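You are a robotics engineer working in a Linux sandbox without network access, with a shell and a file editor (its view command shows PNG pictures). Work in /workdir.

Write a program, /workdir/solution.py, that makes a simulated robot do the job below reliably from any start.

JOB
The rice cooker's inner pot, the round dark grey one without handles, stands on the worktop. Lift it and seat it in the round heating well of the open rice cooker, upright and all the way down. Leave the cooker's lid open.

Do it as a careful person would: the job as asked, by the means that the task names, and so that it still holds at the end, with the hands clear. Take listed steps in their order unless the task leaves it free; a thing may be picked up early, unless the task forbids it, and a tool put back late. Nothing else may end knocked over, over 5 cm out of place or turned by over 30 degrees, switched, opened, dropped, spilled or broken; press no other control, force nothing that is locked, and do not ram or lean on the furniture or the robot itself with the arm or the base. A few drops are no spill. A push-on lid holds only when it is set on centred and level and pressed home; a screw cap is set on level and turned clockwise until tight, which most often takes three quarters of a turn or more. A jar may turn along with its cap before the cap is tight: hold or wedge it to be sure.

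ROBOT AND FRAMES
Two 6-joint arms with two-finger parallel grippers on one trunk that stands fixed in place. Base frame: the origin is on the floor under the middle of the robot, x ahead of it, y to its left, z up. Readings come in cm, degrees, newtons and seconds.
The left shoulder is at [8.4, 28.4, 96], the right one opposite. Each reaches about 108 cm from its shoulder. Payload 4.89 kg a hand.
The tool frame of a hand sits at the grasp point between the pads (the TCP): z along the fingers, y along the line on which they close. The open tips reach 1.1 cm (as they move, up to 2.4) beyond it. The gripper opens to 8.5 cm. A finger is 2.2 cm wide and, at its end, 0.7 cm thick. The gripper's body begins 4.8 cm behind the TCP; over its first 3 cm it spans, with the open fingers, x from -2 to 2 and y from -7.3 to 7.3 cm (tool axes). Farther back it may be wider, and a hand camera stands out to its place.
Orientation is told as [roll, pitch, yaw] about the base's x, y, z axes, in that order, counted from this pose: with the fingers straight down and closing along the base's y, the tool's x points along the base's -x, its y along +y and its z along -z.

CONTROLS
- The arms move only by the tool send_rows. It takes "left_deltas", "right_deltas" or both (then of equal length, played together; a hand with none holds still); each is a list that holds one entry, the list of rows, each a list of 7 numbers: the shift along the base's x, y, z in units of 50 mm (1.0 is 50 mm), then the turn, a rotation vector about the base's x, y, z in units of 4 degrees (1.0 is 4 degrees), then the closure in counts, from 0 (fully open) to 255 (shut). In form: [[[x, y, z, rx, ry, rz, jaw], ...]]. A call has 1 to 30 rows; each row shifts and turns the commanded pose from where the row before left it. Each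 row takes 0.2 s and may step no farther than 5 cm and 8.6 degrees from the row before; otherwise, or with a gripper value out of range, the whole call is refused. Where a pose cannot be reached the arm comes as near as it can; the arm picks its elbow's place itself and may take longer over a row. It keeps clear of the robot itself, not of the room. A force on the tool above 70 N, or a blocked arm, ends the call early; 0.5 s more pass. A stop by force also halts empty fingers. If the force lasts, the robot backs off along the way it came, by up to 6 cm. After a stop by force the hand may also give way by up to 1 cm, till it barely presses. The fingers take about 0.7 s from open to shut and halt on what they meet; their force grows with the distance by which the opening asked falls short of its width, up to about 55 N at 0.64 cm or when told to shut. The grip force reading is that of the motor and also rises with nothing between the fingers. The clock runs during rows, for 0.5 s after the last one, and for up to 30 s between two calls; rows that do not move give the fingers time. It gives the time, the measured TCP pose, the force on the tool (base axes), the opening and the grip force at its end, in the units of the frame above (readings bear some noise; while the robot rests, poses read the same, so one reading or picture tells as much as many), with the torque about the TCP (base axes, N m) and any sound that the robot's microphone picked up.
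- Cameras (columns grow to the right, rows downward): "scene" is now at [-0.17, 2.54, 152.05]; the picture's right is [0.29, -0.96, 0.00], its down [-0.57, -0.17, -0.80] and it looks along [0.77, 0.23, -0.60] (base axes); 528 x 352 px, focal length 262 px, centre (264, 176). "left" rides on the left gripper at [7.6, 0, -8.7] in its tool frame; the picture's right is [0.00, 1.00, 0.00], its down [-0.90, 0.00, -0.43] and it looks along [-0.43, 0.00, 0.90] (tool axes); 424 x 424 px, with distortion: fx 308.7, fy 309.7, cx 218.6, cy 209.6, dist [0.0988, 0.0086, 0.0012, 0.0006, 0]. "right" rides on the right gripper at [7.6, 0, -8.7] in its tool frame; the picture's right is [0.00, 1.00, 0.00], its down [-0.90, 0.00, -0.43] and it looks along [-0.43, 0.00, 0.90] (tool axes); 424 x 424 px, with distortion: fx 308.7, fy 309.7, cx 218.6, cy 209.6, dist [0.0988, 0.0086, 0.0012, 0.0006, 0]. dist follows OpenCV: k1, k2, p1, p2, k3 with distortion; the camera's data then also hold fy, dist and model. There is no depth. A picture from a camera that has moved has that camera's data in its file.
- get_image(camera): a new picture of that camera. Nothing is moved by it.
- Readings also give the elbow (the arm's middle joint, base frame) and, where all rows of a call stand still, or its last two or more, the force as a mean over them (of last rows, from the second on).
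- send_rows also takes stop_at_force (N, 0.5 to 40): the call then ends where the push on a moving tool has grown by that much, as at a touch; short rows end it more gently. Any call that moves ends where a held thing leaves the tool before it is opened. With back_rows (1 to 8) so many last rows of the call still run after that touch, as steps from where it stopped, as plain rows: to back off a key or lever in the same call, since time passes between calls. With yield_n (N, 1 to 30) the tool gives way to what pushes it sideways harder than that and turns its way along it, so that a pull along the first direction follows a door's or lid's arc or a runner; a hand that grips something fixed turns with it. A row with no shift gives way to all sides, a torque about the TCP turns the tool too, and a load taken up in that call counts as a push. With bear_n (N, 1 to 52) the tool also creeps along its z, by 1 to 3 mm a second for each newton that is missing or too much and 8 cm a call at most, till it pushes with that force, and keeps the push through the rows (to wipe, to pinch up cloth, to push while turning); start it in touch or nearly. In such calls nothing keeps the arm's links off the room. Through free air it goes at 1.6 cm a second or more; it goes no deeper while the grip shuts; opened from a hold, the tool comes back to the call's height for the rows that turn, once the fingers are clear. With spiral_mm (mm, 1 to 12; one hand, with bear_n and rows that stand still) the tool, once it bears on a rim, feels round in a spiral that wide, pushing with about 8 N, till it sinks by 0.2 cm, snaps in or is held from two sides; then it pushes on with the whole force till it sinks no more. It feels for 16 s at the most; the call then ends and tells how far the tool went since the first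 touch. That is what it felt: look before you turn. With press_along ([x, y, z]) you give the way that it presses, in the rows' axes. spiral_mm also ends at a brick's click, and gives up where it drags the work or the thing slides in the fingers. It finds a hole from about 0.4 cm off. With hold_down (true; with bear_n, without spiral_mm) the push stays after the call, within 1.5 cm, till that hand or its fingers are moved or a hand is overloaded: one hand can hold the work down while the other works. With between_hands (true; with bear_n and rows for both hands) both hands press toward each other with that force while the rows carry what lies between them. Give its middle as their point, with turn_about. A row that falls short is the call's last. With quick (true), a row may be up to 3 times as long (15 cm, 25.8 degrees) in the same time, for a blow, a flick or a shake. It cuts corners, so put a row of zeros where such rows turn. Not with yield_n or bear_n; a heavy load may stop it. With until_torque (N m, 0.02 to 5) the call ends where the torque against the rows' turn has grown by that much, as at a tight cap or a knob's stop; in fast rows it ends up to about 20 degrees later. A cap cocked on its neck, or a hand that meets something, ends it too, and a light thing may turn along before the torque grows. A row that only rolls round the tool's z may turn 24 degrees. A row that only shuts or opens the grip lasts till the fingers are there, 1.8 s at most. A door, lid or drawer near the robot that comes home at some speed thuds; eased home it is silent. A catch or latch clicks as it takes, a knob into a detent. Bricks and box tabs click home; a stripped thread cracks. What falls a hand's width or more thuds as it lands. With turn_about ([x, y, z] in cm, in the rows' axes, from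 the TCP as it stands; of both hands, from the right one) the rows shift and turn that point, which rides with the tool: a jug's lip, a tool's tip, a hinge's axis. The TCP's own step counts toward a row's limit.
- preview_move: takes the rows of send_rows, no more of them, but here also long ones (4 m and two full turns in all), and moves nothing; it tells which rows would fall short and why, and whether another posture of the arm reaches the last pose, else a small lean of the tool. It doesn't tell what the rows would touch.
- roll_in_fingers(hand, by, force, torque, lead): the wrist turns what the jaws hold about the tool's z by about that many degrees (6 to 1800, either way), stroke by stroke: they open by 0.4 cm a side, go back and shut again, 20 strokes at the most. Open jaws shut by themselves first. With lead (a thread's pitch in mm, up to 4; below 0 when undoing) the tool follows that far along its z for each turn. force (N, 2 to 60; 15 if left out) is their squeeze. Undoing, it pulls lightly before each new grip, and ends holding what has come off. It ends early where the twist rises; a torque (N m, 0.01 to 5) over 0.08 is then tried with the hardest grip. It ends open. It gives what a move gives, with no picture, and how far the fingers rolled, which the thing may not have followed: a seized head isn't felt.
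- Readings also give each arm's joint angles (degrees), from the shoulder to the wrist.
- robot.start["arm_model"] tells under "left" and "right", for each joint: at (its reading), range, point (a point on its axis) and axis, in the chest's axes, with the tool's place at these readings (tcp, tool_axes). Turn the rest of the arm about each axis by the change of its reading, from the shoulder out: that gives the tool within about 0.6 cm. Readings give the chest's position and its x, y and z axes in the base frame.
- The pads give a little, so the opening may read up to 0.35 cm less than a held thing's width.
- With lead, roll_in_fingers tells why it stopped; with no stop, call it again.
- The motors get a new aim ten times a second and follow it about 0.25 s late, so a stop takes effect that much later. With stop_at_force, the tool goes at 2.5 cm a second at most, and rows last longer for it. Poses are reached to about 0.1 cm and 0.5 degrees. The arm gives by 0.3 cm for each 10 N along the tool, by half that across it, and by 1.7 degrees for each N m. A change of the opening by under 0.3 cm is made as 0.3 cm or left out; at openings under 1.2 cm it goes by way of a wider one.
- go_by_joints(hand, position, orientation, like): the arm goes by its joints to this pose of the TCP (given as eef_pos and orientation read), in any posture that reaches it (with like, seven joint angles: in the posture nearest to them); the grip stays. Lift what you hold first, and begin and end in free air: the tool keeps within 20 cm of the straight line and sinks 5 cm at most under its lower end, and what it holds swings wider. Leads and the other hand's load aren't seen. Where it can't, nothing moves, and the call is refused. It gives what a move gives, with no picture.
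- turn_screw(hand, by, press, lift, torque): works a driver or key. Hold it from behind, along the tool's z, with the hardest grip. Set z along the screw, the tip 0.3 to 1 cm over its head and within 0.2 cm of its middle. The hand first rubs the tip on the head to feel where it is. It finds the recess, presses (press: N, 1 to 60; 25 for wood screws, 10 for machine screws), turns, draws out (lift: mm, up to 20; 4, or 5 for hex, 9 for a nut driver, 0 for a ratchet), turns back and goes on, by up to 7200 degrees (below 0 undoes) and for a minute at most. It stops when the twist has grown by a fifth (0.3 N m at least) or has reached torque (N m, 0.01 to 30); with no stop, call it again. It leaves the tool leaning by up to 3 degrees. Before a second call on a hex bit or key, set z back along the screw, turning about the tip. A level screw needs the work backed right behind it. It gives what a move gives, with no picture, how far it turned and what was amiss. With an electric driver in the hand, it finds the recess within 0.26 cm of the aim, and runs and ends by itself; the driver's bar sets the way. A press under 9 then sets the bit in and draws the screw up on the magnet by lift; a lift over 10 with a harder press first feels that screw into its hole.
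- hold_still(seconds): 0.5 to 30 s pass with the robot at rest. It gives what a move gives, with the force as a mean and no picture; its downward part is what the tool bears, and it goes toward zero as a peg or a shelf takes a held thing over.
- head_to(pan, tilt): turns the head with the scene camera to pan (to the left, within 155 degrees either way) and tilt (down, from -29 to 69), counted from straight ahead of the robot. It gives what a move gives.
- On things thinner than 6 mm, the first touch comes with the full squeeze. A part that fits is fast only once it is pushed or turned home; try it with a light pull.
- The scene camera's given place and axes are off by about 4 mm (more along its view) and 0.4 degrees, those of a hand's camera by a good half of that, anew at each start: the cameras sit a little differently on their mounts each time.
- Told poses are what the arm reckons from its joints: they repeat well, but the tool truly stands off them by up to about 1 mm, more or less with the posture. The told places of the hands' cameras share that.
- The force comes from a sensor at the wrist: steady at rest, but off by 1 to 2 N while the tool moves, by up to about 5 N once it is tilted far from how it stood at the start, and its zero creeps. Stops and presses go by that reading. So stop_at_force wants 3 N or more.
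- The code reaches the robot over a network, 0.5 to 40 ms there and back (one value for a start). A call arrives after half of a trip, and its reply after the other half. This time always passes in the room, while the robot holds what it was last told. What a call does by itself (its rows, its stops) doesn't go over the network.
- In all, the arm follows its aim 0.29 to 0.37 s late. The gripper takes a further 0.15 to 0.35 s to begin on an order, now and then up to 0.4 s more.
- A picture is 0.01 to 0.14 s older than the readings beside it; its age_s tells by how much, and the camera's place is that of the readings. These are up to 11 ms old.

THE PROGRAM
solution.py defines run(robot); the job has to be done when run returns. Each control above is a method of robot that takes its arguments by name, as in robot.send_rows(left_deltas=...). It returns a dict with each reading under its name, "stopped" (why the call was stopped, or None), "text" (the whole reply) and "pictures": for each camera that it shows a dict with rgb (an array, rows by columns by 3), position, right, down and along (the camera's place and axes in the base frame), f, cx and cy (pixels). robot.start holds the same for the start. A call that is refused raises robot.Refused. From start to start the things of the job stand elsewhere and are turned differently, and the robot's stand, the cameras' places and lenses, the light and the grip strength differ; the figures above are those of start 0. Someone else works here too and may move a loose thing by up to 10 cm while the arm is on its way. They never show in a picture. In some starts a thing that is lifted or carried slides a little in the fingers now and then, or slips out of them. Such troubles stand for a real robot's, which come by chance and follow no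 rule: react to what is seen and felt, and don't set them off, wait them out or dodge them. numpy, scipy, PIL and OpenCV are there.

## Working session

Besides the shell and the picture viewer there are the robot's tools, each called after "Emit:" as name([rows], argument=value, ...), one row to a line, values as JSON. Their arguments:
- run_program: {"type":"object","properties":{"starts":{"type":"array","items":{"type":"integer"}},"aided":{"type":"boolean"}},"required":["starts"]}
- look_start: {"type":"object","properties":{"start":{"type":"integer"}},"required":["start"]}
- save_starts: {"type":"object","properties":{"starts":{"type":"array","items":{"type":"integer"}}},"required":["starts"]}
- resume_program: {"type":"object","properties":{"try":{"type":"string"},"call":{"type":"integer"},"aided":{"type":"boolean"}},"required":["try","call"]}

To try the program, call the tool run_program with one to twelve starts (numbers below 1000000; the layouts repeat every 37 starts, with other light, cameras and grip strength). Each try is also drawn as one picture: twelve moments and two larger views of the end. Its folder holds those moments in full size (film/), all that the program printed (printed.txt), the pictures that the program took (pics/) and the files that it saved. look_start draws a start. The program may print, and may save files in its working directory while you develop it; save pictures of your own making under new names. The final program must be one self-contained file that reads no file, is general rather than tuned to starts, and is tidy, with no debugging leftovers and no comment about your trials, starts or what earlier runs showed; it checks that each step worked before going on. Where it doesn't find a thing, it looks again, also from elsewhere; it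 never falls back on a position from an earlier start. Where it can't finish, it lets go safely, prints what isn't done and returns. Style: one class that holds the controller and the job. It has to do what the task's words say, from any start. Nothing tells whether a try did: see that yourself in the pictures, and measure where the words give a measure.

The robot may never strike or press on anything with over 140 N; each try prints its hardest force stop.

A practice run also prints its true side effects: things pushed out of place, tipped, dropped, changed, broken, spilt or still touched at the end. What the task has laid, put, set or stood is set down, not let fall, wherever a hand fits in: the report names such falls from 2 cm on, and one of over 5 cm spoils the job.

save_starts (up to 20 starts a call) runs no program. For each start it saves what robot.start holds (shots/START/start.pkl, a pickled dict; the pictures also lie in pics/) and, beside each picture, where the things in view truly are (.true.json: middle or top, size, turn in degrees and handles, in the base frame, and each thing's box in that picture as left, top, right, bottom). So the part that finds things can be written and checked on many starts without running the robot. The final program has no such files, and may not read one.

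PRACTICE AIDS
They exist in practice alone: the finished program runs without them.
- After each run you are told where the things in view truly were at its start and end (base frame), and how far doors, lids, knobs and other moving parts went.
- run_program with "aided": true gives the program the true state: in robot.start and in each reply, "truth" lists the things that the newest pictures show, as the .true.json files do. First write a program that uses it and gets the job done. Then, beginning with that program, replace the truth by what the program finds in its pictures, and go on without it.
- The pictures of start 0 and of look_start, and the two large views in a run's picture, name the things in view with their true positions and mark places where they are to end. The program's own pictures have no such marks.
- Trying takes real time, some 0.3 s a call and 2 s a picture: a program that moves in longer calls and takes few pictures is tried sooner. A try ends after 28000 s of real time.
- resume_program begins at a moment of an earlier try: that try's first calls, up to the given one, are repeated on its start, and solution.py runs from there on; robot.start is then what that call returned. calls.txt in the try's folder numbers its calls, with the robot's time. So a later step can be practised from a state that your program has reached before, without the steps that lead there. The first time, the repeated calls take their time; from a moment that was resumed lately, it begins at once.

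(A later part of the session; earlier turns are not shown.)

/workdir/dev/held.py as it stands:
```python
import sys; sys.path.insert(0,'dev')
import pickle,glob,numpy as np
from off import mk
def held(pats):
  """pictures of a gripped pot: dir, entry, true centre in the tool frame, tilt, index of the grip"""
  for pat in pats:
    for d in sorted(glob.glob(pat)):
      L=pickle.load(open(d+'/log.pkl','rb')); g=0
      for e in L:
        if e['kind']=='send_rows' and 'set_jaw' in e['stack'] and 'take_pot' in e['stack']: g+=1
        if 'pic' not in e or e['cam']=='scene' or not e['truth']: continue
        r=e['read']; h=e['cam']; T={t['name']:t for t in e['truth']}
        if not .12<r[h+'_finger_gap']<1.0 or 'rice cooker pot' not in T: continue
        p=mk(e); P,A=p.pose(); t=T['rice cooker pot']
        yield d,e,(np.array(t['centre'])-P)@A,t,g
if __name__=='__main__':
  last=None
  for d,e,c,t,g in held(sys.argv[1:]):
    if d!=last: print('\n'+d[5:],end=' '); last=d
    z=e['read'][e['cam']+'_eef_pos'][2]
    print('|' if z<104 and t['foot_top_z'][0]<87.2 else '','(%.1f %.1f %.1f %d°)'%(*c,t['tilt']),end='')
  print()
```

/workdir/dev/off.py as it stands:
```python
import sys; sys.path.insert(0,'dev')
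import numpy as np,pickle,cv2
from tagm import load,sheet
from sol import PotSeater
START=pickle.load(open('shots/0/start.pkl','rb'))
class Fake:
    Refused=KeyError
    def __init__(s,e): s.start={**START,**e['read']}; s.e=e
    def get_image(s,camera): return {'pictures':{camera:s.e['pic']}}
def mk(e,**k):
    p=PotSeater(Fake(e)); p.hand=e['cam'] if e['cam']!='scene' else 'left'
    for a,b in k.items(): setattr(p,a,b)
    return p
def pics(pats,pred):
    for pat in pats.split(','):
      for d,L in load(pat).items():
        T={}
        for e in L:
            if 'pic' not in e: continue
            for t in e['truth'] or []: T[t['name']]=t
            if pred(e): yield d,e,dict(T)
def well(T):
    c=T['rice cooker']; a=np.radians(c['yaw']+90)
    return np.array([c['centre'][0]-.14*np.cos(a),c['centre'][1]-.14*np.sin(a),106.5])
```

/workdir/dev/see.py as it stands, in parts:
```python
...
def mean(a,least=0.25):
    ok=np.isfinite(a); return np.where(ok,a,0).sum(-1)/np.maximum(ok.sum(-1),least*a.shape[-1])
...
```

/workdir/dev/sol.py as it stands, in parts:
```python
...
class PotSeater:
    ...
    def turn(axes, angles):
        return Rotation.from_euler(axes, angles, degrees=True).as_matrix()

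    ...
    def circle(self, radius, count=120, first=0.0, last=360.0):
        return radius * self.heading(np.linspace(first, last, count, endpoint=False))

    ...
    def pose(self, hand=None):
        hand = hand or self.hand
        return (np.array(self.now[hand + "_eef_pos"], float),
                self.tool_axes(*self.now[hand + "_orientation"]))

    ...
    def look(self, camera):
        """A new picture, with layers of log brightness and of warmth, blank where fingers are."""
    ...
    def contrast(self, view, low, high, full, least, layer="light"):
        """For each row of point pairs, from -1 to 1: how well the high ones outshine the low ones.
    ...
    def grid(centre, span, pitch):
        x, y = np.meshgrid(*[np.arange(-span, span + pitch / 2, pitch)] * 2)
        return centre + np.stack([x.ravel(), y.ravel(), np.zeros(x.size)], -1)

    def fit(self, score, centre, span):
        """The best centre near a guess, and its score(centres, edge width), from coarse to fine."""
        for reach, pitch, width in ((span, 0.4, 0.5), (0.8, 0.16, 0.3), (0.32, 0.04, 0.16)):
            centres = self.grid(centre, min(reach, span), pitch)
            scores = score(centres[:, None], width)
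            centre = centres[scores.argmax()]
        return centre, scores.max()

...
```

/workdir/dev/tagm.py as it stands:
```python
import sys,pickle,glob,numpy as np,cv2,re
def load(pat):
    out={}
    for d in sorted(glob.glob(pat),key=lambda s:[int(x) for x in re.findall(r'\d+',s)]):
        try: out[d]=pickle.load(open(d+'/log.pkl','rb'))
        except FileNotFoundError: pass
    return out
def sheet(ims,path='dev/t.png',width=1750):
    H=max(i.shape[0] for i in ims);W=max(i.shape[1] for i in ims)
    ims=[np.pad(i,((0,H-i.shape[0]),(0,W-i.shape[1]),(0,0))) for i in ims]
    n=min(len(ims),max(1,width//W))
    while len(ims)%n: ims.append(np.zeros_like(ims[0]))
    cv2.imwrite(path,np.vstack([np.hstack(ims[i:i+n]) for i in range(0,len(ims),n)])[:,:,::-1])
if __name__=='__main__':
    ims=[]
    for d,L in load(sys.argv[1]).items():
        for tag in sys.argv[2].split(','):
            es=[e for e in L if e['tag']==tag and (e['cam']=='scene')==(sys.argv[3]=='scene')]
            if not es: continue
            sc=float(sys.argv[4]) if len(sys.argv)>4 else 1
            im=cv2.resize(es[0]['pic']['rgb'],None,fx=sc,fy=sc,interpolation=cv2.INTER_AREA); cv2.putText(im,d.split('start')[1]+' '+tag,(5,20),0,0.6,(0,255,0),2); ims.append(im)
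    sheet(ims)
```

Emit:
run_program(starts=[8,21,29,30,31,63,65,78,81,82], aided=true)

```text
start 8: the program ran to its end; ended at 71 s after 62 calls; force stops 0; side effects: none; picture: runs/020_start8/film.png
truly, at the start (base frame, cm): rice cooker pot middle [72.7, 1.2, 94.1], turned -164.0 degrees; rice cooker cook key middle [72.8, 38.3, 100.7], slid to -0.0 (shut 0.0, open 0.3); rice cooker stop key middle [76.4, 34.8, 100.7], slid to -0.0 (shut 0.0, open 0.3); rice cooker middle [85.1, 47.1, 97.0], turned -45.0 degrees
truly, at the end (base frame, cm): rice cooker pot middle [84.7, 46.7, 98.6], turned -132.0 degrees; rice cooker well top [85.0, 47.0, 91.5], turned -45.0 degrees; rice cooker cook key middle [72.8, 38.4, 100.7], slid to -0.0 (shut 0.0, open 0.3)
truly, parts that move: rice cooker cook key slides from 0 (shut) to 3 (open) mm: -0 at the start, -0 to -0 on the way, -0 at the end; rice cooker stop key slides from 0 (shut) to 3 (open) mm: -0 at the start, -0 to -0 on the way, -0 at the end; rice cooker lid turns from 0 (shut) to 92 (open) degrees: 91.5 at the start, 91.5 to 91.6 on the way, 91.6 at the end
Done: the pot is seated in the well and the lid is open.

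start 21: the program ran to its end; ended at 74 s after 62 calls; force stops 0; side effects: none; picture: runs/020_start21/film.png
truly, at the start (base frame, cm): rice cooker pot middle [74.6, 13.6, 94.1], turned -83.0 degrees; rice cooker cook key middle [72.8, 38.3, 100.7], slid to -0.0 (shut 0.0, open 0.3); rice cooker stop key middle [76.4, 34.8, 100.7], slid to -0.0 (shut 0.0, open 0.3); rice cooker middle [85.1, 47.1, 97.0], turned -45.0 degrees
truly, at the end (base frame, cm): rice cooker pot middle [84.9, 46.9, 98.6], turned -55.0 degrees; rice cooker well top [85.0, 47.0, 91.5], turned -45.0 degrees; rice cooker cook key middle [72.8, 38.4, 100.7], slid to -0.0 (shut 0.0, open 0.3)
truly, parts that move: rice cooker cook key slides from 0 (shut) to 3 (open) mm: -0 at the start, -0 to -0 on the way, -0 at the end; rice cooker stop key slides from 0 (shut) to 3 (open) mm: -0 at the start, -0 to -0 on the way, -0 at the end; rice cooker lid turns from 0 (shut) to 92 (open) degrees: 91.5 at the start, 91.5 to 91.6 on the way, 91.6 at the end
Done: the pot is seated in the well and the lid is open.

start 29: the program ran to its end; ended at 84 s after 74 calls; force stops 0; side effects: none; picture: runs/020_start29/film.png
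truly, at the start (base frame, cm): rice cooker pot middle [73.4, 4.4, 94.1], turned 165.0 degrees; rice cooker cook key middle [72.8, 38.3, 100.7], slid to -0.0 (shut 0.0, open 0.3); rice cooker stop key middle [76.4, 34.8, 100.7], slid to -0.0 (shut 0.0, open 0.3)
truly, at the end (base frame, cm): rice cooker pot middle [84.6, 47.0, 98.6], turned -161.0 degrees; rice cooker well top [85.0, 47.0, 91.5], turned -45.0 degrees; rice cooker cook key middle [72.8, 38.4, 100.7], slid to -0.0 (shut 0.0, open 0.3)
truly, parts that move: rice cooker cook key slides from 0 (shut) to 3 (open) mm: -0 at the start, -0 to -0 on the way, -0 at the end; rice cooker stop key slides from 0 (shut) to 3 (open) mm: -0 at the start, -0 to -0 on the way, -0 at the end; rice cooker lid turns from 0 (shut) to 92 (open) degrees: 91.5 at the start, 91.5 to 91.6 on the way, 91.6 at the end
Done: the pot is seated in the well and the lid is open.

start 30: the program ran to its end; ended at 90 s after 82 calls; force stops 0; side effects: none; picture: runs/020_start30/film.png
truly, at the start (base frame, cm): rice cooker pot middle [71.2, 10.8, 94.1], turned 152.0 degrees; rice cooker cook key middle [72.8, 43.3, 100.7], slid to -0.0 (shut 0.0, open 0.3); rice cooker stop key middle [76.4, 39.8, 100.7], slid to -0.0 (shut 0.0, open 0.3)
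truly, at the end (base frame, cm): rice cooker pot middle [84.7, 51.9, 98.6], turned -162.0 degrees; rice cooker well top [85.0, 52.0, 91.5], turned -45.0 degrees; rice cooker cook key middle [72.8, 43.4, 100.7], slid to -0.0 (shut 0.0, open 0.3)
truly, parts that move: rice cooker cook key slides from 0 (shut) to 3 (open) mm: -0 at the start, -0 to -0 on the way, -0 at the end; rice cooker stop key slides from 0 (shut) to 3 (open) mm: -0 at the start, -0 to -0 on the way, -0 at the end; rice cooker lid turns from 0 (shut) to 92 (open) degrees: 91.5 at the start, 91.5 to 91.6 on the way, 91.6 at the end
Done: the pot is seated in the well and the lid is open.

start 31: the program ran to its end; ended at 96 s after 84 calls; force stops 0; side effects: none; picture: runs/020_start31/film.png
truly, at the start (base frame, cm): rice cooker pot middle [75.3, 8.6, 94.1], turned 179.0 degrees; rice cooker cook key middle [72.8, 38.3, 100.7], slid to -0.0 (shut 0.0, open 0.3); rice cooker stop key middle [76.4, 34.8, 100.7], slid to -0.0 (shut 0.0, open 0.3)
truly, at the end (base frame, cm): rice cooker pot middle [84.9, 46.9, 98.6], turned -163.0 degrees; rice cooker well top [85.0, 47.0, 91.5], turned -45.0 degrees; rice cooker cook key middle [72.8, 38.3, 100.7], slid to -0.0 (shut 0.0, open 0.3)
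truly, parts that move: rice cooker cook key slides from 0 (shut) to 3 (open) mm: -0 at the start, -0 to -0 on the way, -0 at the end; rice cooker stop key slides from 0 (shut) to 3 (open) mm: -0 at the start, -0 to -0 on the way, -0 at the end; rice cooker lid turns from 0 (shut) to 92 (open) degrees: 91.5 at the start, 91.5 to 91.6 on the way, 91.6 at the end
  stop 25 _seen t 27.1 stopped in row 6 (left hand): the held thing left the tool; the comman
Setback: the pot slipped out of the fingers
Done: the pot is seated in the well and the lid is open.

start 63: the program ran to its end; ended at 76 s after 61 calls; force stops 0; side effects: none; picture: runs/020_start63/film.png
truly, at the start (base frame, cm): rice cooker pot middle [73.8, -1.5, 94.1], turned -160.0 degrees; rice cooker cook key middle [72.8, 38.3, 100.7], slid to -0.0 (shut 0.0, open 0.3); rice cooker middle [85.1, 47.1, 97.0], turned -45.0 degrees; rice cooker lid middle [96.1, 58.0, 121.6], turned to 91.5 degrees (shut 0.0, open 92.0); freezer door middle [44.0, -73.8, 150.8], turned to 0.0 degrees (shut 0.0, open 120.0)
truly, at the end (base frame, cm): rice cooker pot middle [84.9, 47.3, 98.6], turned -132.0 degrees; rice cooker well top [85.0, 47.0, 91.5], turned -45.0 degrees; freezer door middle [44.0, -73.8, 150.8], turned to 0.0 degrees (shut 0.0, open 120.0); rice cooker cook key middle [72.8, 38.4, 100.7], slid to -0.0 (shut 0.0, open 0.3)
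truly, parts that move: rice cooker cook key slides from 0 (shut) to 3 (open) mm: -0 at the start, -0 to -0 on the way, -0 at the end; rice cooker lid turns from 0 (shut) to 92 (open) degrees: 91.5 at the start, 91.5 to 91.6 on the way, 91.6 at the end; freezer door turns from 0 (shut) to 120 (open) degrees: 0 at the start, 0 to 0 on the way, 0 at the end; rice cooker stop key slides from 0 (shut) to 3 (open) mm: -0 at the start, -0 to -0 on the way, -0 at the end
Done: the pot is seated in the well and the lid is open.

start 65: the program ran to its end; ended at 79 s after 78 calls; force stops 0; side effects: none; picture: runs/020_start65/film.png
truly, at the start (base frame, cm): rice cooker pot middle [70.5, 10.3, 94.1], turned -83.0 degrees; rice cooker cook key middle [72.8, 38.3, 100.7], slid to -0.0 (shut 0.0, open 0.3); rice cooker stop key middle [76.4, 34.8, 100.7], slid to -0.0 (shut 0.0, open 0.3)
truly, at the end (base frame, cm): rice cooker pot middle [84.7, 46.7, 98.6], turned -41.0 degrees; rice cooker well top [85.0, 47.0, 91.5], turned -45.0 degrees; rice cooker cook key middle [72.8, 38.4, 100.7], slid to -0.0 (shut 0.0, open 0.3)
truly, parts that move: rice cooker cook key slides from 0 (shut) to 3 (open) mm: -0 at the start, -0 to -0 on the way, -0 at the end; rice cooker stop key slides from 0 (shut) to 3 (open) mm: -0 at the start, -0 to -0 on the way, -0 at the end; rice cooker lid turns from 0 (shut) to 92 (open) degrees: 91.5 at the start, 91.5 to 91.6 on the way, 91.6 at the end
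Done: the pot is seated in the well and the lid is open.

start 78: the program ran to its end; ended at 102 s after 97 calls; force stops 0; side effects: none; picture: runs/020_start78/film.png
truly, at the start (base frame, cm): rice cooker pot middle [51.1, -53.9, 94.1], turned 41.0 degrees; rice cooker stop key middle [78.6, -36.4, 100.7], slid to -0.0 (shut 0.0, open 0.3); rice cooker cook key middle [78.6, -31.4, 100.7], slid to -0.0 (shut 0.0, open 0.3)
truly, at the end (base frame, cm): rice cooker pot middle [93.5, -34.1, 98.6], turned 51.0 degrees
truly, parts that move: rice cooker stop key slides from 0 (shut) to 3 (open) mm: -0 at the start, -0 to -0 on the way, -0 at the end; rice cooker cook key slides from 0 (shut) to 3 (open) mm: -0 at the start, -0 to -0 on the way, -0 at the end; rice cooker lid turns from 0 (shut) to 92 (open) degrees: 91.5 at the start, 91.5 to 91.6 on the way, 91.6 at the end
  stop 23 _seen t 24.9 stopped in row 4 (right hand): the held thing left the tool; the comma
Setback: the pot slipped out of the fingers
Done: the pot is seated in the well and the lid is open.

start 81: the program ran to its end; ended at 113 s after 93 calls; force stops 0; side effects: none; picture: runs/020_start81/film.png
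truly, at the start (base frame, cm): rice cooker pot middle [72.3, 6.3, 94.1], turned -167.0 degrees; rice cooker cook key middle [72.8, 38.3, 100.7], slid to -0.0 (shut 0.0, open 0.3); rice cooker middle [85.1, 47.1, 97.0], turned -45.0 degrees
truly, at the end (base frame, cm): rice cooker pot middle [84.6, 46.8, 98.6], turned -132.0 degrees; rice cooker well top [85.0, 47.0, 91.5], turned -45.0 degrees; rice cooker cook key middle [72.8, 38.3, 100.7], slid to -0.0 (shut 0.0, open 0.3)
truly, parts that move: rice cooker cook key slides from 0 (shut) to 3 (open) mm: -0 at the start, -0 to -0 on the way, -0 at the end; rice cooker lid turns from 0 (shut) to 92 (open) degrees: 91.5 at the start, 91.5 to 91.6 on the way, 91.6 at the end; rice cooker stop key slides from 0 (shut) to 3 (open) mm: -0 at the start, -0 to -0 on the way, -0 at the end
  stop 22 _seen t 27.3 stopped in row 4 (left hand): the held thing left the tool; the comman
Setback: the pot slipped out of the fingers
Done: the pot is seated in the well and the lid is open.

start 82: the program ran to its end; ended at 73 s after 62 calls; force stops 0; side effects: none; picture: runs/020_start82/film.png
truly, at the start (base frame, cm): rice cooker pot middle [72.7, 1.2, 94.1], turned -164.0 degrees; rice cooker cook key middle [72.8, 38.3, 100.7], slid to -0.0 (shut 0.0, open 0.3); rice cooker stop key middle [76.4, 34.8, 100.7], slid to -0.0 (shut 0.0, open 0.3); rice cooker middle [85.1, 47.1, 97.0], turned -45.0 degrees; rice cooker lid middle [96.1, 58.0, 121.6], turned to 91.5 degrees (shut 0.0, open 92.0)
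truly, at the end (base frame, cm): rice cooker pot middle [84.9, 46.7, 98.6], turned -131.0 degrees; rice cooker well top [85.0, 47.0, 91.5], turned -45.0 degrees; rice cooker cook key middle [72.8, 38.3, 100.7], slid to -0.0 (shut 0.0, open 0.3)
truly, parts that move: rice cooker cook key slides from 0 (shut) to 3 (open) mm: -0 at the start, -0 to -0 on the way, -0 at the end; rice cooker stop key slides from 0 (shut) to 3 (open) mm: -0 at the start, -0 to -0 on the way, -0 at the end; rice cooker lid turns from 0 (shut) to 92 (open) degrees: 91.5 at the start, 91.5 to 91.5 on the way, 91.5 at the end
Done: the pot is seated in the well and the lid is open.
```

```bash
cd /workdir && python3 dev/held.py 'runs/020_*'
```

```text
020_start21 | (0.0 10.7 6.3 0°) (0.0 10.6 6.4 2°) (-0.0 10.6 6.4 1°) (-0.2 10.6 6.9 1°) (-0.2 10.6 7.0 1°) (-0.2 10.5 6.9 2°) (-0.2 10.5 6.9 2°) (-0.1 10.5 7.0 1°) (-0.2 10.6 6.9 1°) (-0.1 10.6 6.9 1°) (-0.1 10.6 7.0 1°) (-0.2 10.6 7.0 1°)
020_start29 | (-0.5 10.3 6.2 0°) (-0.4 10.3 6.3 2°) (-0.5 10.3 6.4 1°) (-0.5 10.3 7.0 1°) (-0.5 10.3 7.0 1°) (-0.5 10.3 7.6 2°) (-0.5 10.3 7.6 2°) (-0.5 10.3 7.6 2°) (-0.5 10.2 7.6 2°) (-0.4 10.2 7.6 2°) (-0.5 10.3 7.6 2°) (-0.5 10.3 7.6 2°)
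020_start30 | (0.7 10.6 6.2 0°) (0.6 10.5 6.3 2°) (1.0 10.5 6.4 1°) (1.0 10.5 6.4 1°) (1.0 10.5 6.4 1°) (1.3 10.5 6.4 1°) (1.3 10.5 6.4 1°) (1.2 10.4 6.3 2°) (1.2 10.4 6.3 2°) (1.3 10.4 6.3 2°) (1.2 10.4 6.4 1°) (1.3 10.5 6.4 1°) (1.3 10.4 6.4 1°) (1.2 10.5 6.3 1°) (1.3 10.5 6.4 1°)
020_start31 | (-1.7 10.4 6.1 0°) (-1.5 10.5 6.3 1°)| (-0.1 10.5 6.1 0°) (-0.2 10.4 6.6 1°) (-0.2 10.3 6.7 1°) (-0.2 10.3 7.3 1°) (-0.2 10.3 7.3 1°) (-0.2 10.3 7.3 2°) (-0.2 10.3 7.3 2°) (-0.2 10.3 7.4 1°) (-0.1 10.4 7.3 1°) (-0.2 10.3 7.3 2°) (-0.2 10.4 7.3 1°) (-0.1 10.3 7.3 2°)
020_start63 | (-1.4 10.4 6.3 0°) (-1.4 10.3 6.3 2°) (-1.4 10.3 6.4 1°) (-1.3 10.4 7.1 2°) (-1.3 10.4 7.1 2°) (-1.2 10.3 7.6 3°) (-1.2 10.3 7.6 3°) (-1.2 10.2 7.6 3°) (-1.2 10.3 7.6 3°) (-1.2 10.3 7.7 3°) (-1.3 10.3 7.7 3°) (-1.3 10.2 7.7 3°)
020_start65 | (0.8 10.6 6.2 0°) (0.8 10.5 6.3 1°) (1.1 10.5 6.4 1°) (1.0 10.5 6.5 2°) (1.0 10.5 6.5 2°) (1.5 10.4 6.5 1°) (1.5 10.4 6.5 1°) (1.7 10.3 6.5 2°) (1.7 10.3 6.5 1°) (1.7 10.4 6.4 1°) (1.6 10.3 6.4 1°) (1.7 10.3 6.4 1°) (1.7 10.4 6.5 2°) (1.7 10.3 6.5 1°) (1.7 10.4 6.5 2°) (1.7 10.3 6.5 1°)
020_start78 | (-1.7 10.4 6.3 0°)| (-0.2 10.4 6.1 0°) (-0.2 10.3 6.3 2°) (-0.2 10.3 6.3 1°) (-0.2 10.3 6.3 1°) (-0.2 10.3 6.3 1°) (-0.2 10.4 6.9 3°) (-0.2 10.4 6.9 3°) (-0.1 10.3 6.9 3°) (-0.2 10.3 6.9 1°) (-0.2 10.3 6.8 1°) (-0.1 10.3 6.8 1°) (-0.2 10.3 6.9 2°) (-0.2 10.3 6.9 2°) (-0.1 10.3 6.8 2°)
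020_start8 | (-0.4 10.4 6.3 0°) (-0.5 10.3 6.4 1°) (-0.4 10.3 6.4 2°) (-0.5 10.3 6.4 2°) (-0.5 10.3 6.4 2°) (-0.4 10.3 7.3 1°) (-0.4 10.3 7.3 1°) (-0.5 10.2 7.3 1°) (-0.4 10.3 7.3 1°) (-0.4 10.3 7.3 1°) (-0.5 10.3 7.3 2°) (-0.4 10.3 7.3 2°)
020_start81 | (1.1 10.3 6.2 0°)| (0.5 10.4 6.3 0°) (0.6 10.3 6.5 1°) (0.6 10.3 6.4 2°) (0.5 10.3 6.4 2°) (0.5 10.3 6.5 2°) (0.6 10.3 6.5 2°) (0.6 10.3 6.5 2°) (0.5 10.3 6.4 1°) (0.5 10.3 6.5 1°) (0.5 10.3 6.4 1°) (0.6 10.3 6.5 2°) (0.5 10.3 6.5 1°)
020_start82 | (-0.6 10.4 6.2 0°) (-0.6 10.3 6.3 2°) (-0.5 10.3 6.4 2°) (-0.6 10.4 6.3 1°) (-0.6 10.4 6.3 1°) (-0.5 10.2 7.5 2°) (-0.5 10.2 7.5 2°) (-0.5 10.2 7.5 2°) (-0.5 10.3 7.5 2°) (-0.5 10.2 7.6 2°) (-0.5 10.2 7.6 2°) (-0.5 10.3 7.5 2°)
```

```bash
cd /workdir && cat > dev/est.py <<'E'
import sys; sys.path.insert(0,'dev')
import numpy as np,pickle
from held import held
from off import mk
D=list(held(['runs/019_*','runs/020_*','runs/015_*']))
def rimscore(p,v,sag,first=-90,last=-10):
    P,A=p.pose(); S=p.turn('x',sag)
    def f(c,w):
        i,o=(P+(c+p.circle(r,60,first,last)@S.T)@A.T for r in (p.RIM_INNER-w,p.RIM_INNER+w))
        return p.contrast(v,i,o,.4,.4)
    return f,S
def sharp(p,sc,c,span):
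    c,q=p.fit(sc,c,span)
    g=p.grid(c,.32,.02); s=sc(g[:,None],W); return g[s.argmax()],s.max()
W=float(sys.argv[1]); out=[]; key=None
for d,e,c,t,g in D:
    p=mk(e); v=p.look(e['cam']); standing=t['foot_top_z'][0]<87.2 and t['tilt']==0
    if (d,g)!=key:
        key=(d,g); z0=c[2]-7.1; z0=-1.2 if '019' in d else -1.0 if '020' in d else -1.3
        f,S=rimscore(p,v,0)
        c0,q=sharp(p,lambda cs,w:f(cs,w)-.15*(np.hypot(cs[:,0,0],cs[:,0,1])-10.5)**2,np.array([0,10.5,z0]),3.6); R=np.hypot(*c0[:2]); cz0=c[2]
        continue
    if standing: continue
    f,S=rimscore(p,v,1.5); row=[]
    for RR in (R,10.5):
        def cen(u): return np.stack([u[...,0],np.sqrt(RR**2-u[...,0]**2),u[...,1]],-1)@S.T
        u,q=sharp(p,lambda us,w:f(cen(us),w),np.array([c0[0],z0+1.2,0]),2.4)
        row+=[u[0]-c[0],u[1]-z0,q]
    tilt=t['tilt']; out.append([c[2]-cz0-.25,*row,R])
o=np.array(out); np.save('dev/est.npy',o)
for lo,hi in ((-1,.3),(.3,.9),(.9,1.5),(1.5,2.3),(2.3,3),(3,5)):
    m=o[(o[:,0]>=lo)&(o[:,0]<hi)]
    print('true %.1f n=%d'%(m[:,0].mean(),len(m)),'| diff: err %.2f±%.2f [%.2f %.2f] x %.2f±%.2f q>%.2f'%((m[:,2]-m[:,0]).mean(),(m[:,2]-m[:,0]).std(),(m[:,2]-m[:,0]).min(),(m[:,2]-m[:,0]).max(),m[:,1].mean(),m[:,1].std(),m[:,3].min()),'| abs: err %.2f±%.2f x %.2f±%.2f'%((m[:,5]-m[:,0]).mean(),(m[:,5]-m[:,0]).std(),m[:,4].mean(),m[:,4].std()))
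print('R',np.percentile(o[:,7],[0,25,50,75,100]))
E
python3 dev/est.py 0.16; python3 dev/est.py 0.06
```

```text
true -0.1 n=73 | diff: err 0.54±0.67 [-0.28 2.17] x -0.30±0.25 q>0.84 | abs: err 0.63±0.79 x -0.38±0.29
true 0.6 n=41 | diff: err 0.01±0.63 [-0.92 1.37] x -0.08±0.26 q>0.98 | abs: err 0.07±0.75 x -0.15±0.24
true 1.1 n=29 | diff: err -0.23±0.37 [-0.81 0.90] x 0.10±0.17 q>0.99 | abs: err -0.36±0.37 x 0.15±0.18
true 1.8 n=16 | diff: err -0.19±0.87 [-1.59 1.15] x -0.08±0.29 q>0.99 | abs: err -0.08±1.03 x -0.12±0.25
true 2.7 n=13 | diff: err -0.54±0.70 [-1.50 0.65] x 0.01±0.25 q>0.96 | abs: err -0.51±0.91 x 0.01±0.24
true 3.4 n=8 | diff: err -1.40±0.82 [-2.74 -0.28] x 0.20±0.25 q>0.99 | abs: err -1.31±0.75 x 0.17±0.21
R [10.38094408 10.46374694 10.49404762 10.56757304 10.78536045]
true -0.1 n=73 | diff: err 0.37±0.63 [-0.40 2.00] x -0.26±0.28 q>0.66 | abs: err 0.56±0.93 x -0.24±0.44
true 0.6 n=41 | diff: err -0.14±0.46 [-1.11 0.89] x -0.09±0.27 q>0.84 | abs: err 0.02±0.82 x -0.13±0.28
true 1.1 n=29 | diff: err -0.17±0.36 [-0.79 0.81] x 0.07±0.18 q>0.84 | abs: err -0.45±0.35 x 0.11±0.17
true 1.8 n=16 | diff: err -0.28±0.42 [-0.83 0.70] x -0.08±0.33 q>0.87 | abs: err -0.06±1.11 x -0.07±0.27
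true 2.7 n=13 | diff: err -0.60±0.50 [-1.73 0.17] x -0.01±0.24 q>0.86 | abs: err -0.53±0.99 x 0.03±0.22
true 3.4 n=8 | diff: err -1.41±0.72 [-2.80 -0.60] x 0.15±0.21 q>0.87 | abs: err -1.35±0.90 x 0.18±0.21
R [10.10198    10.36644587 10.52104553 10.63839704 10.89339249]
```

```bash
cd /workdir && python3 - <<'E'
import sys; sys.path.insert(0,'dev')
import numpy as np,cv2
from held import held
rows=[]
for s in (0,4,17):
    D=[x for x in held([f'runs/019_start{s}'])]
    pick=[D[i] for i in (2,7,12,14)]
    r=[]
    for d,e,c,t,g in pick:
        im=np.float32(e['pic']['rgb'])[60:400,130:330]; im=np.uint8(255*(im/255)**.6); im=cv2.resize(im,None,fx=1.3,fy=1.3,interpolation=cv2.INTER_CUBIC)
        cv2.putText(im,'%.1f %d'%(c[2],t['tilt']),(5,15),0,.5,(0,255,0)); r.append(im)
    rows.append(np.hstack(r))
cv2.imwrite('dev/t.png',np.vstack(rows[:2])[...,::-1])
E
```

```text
(no output)
```

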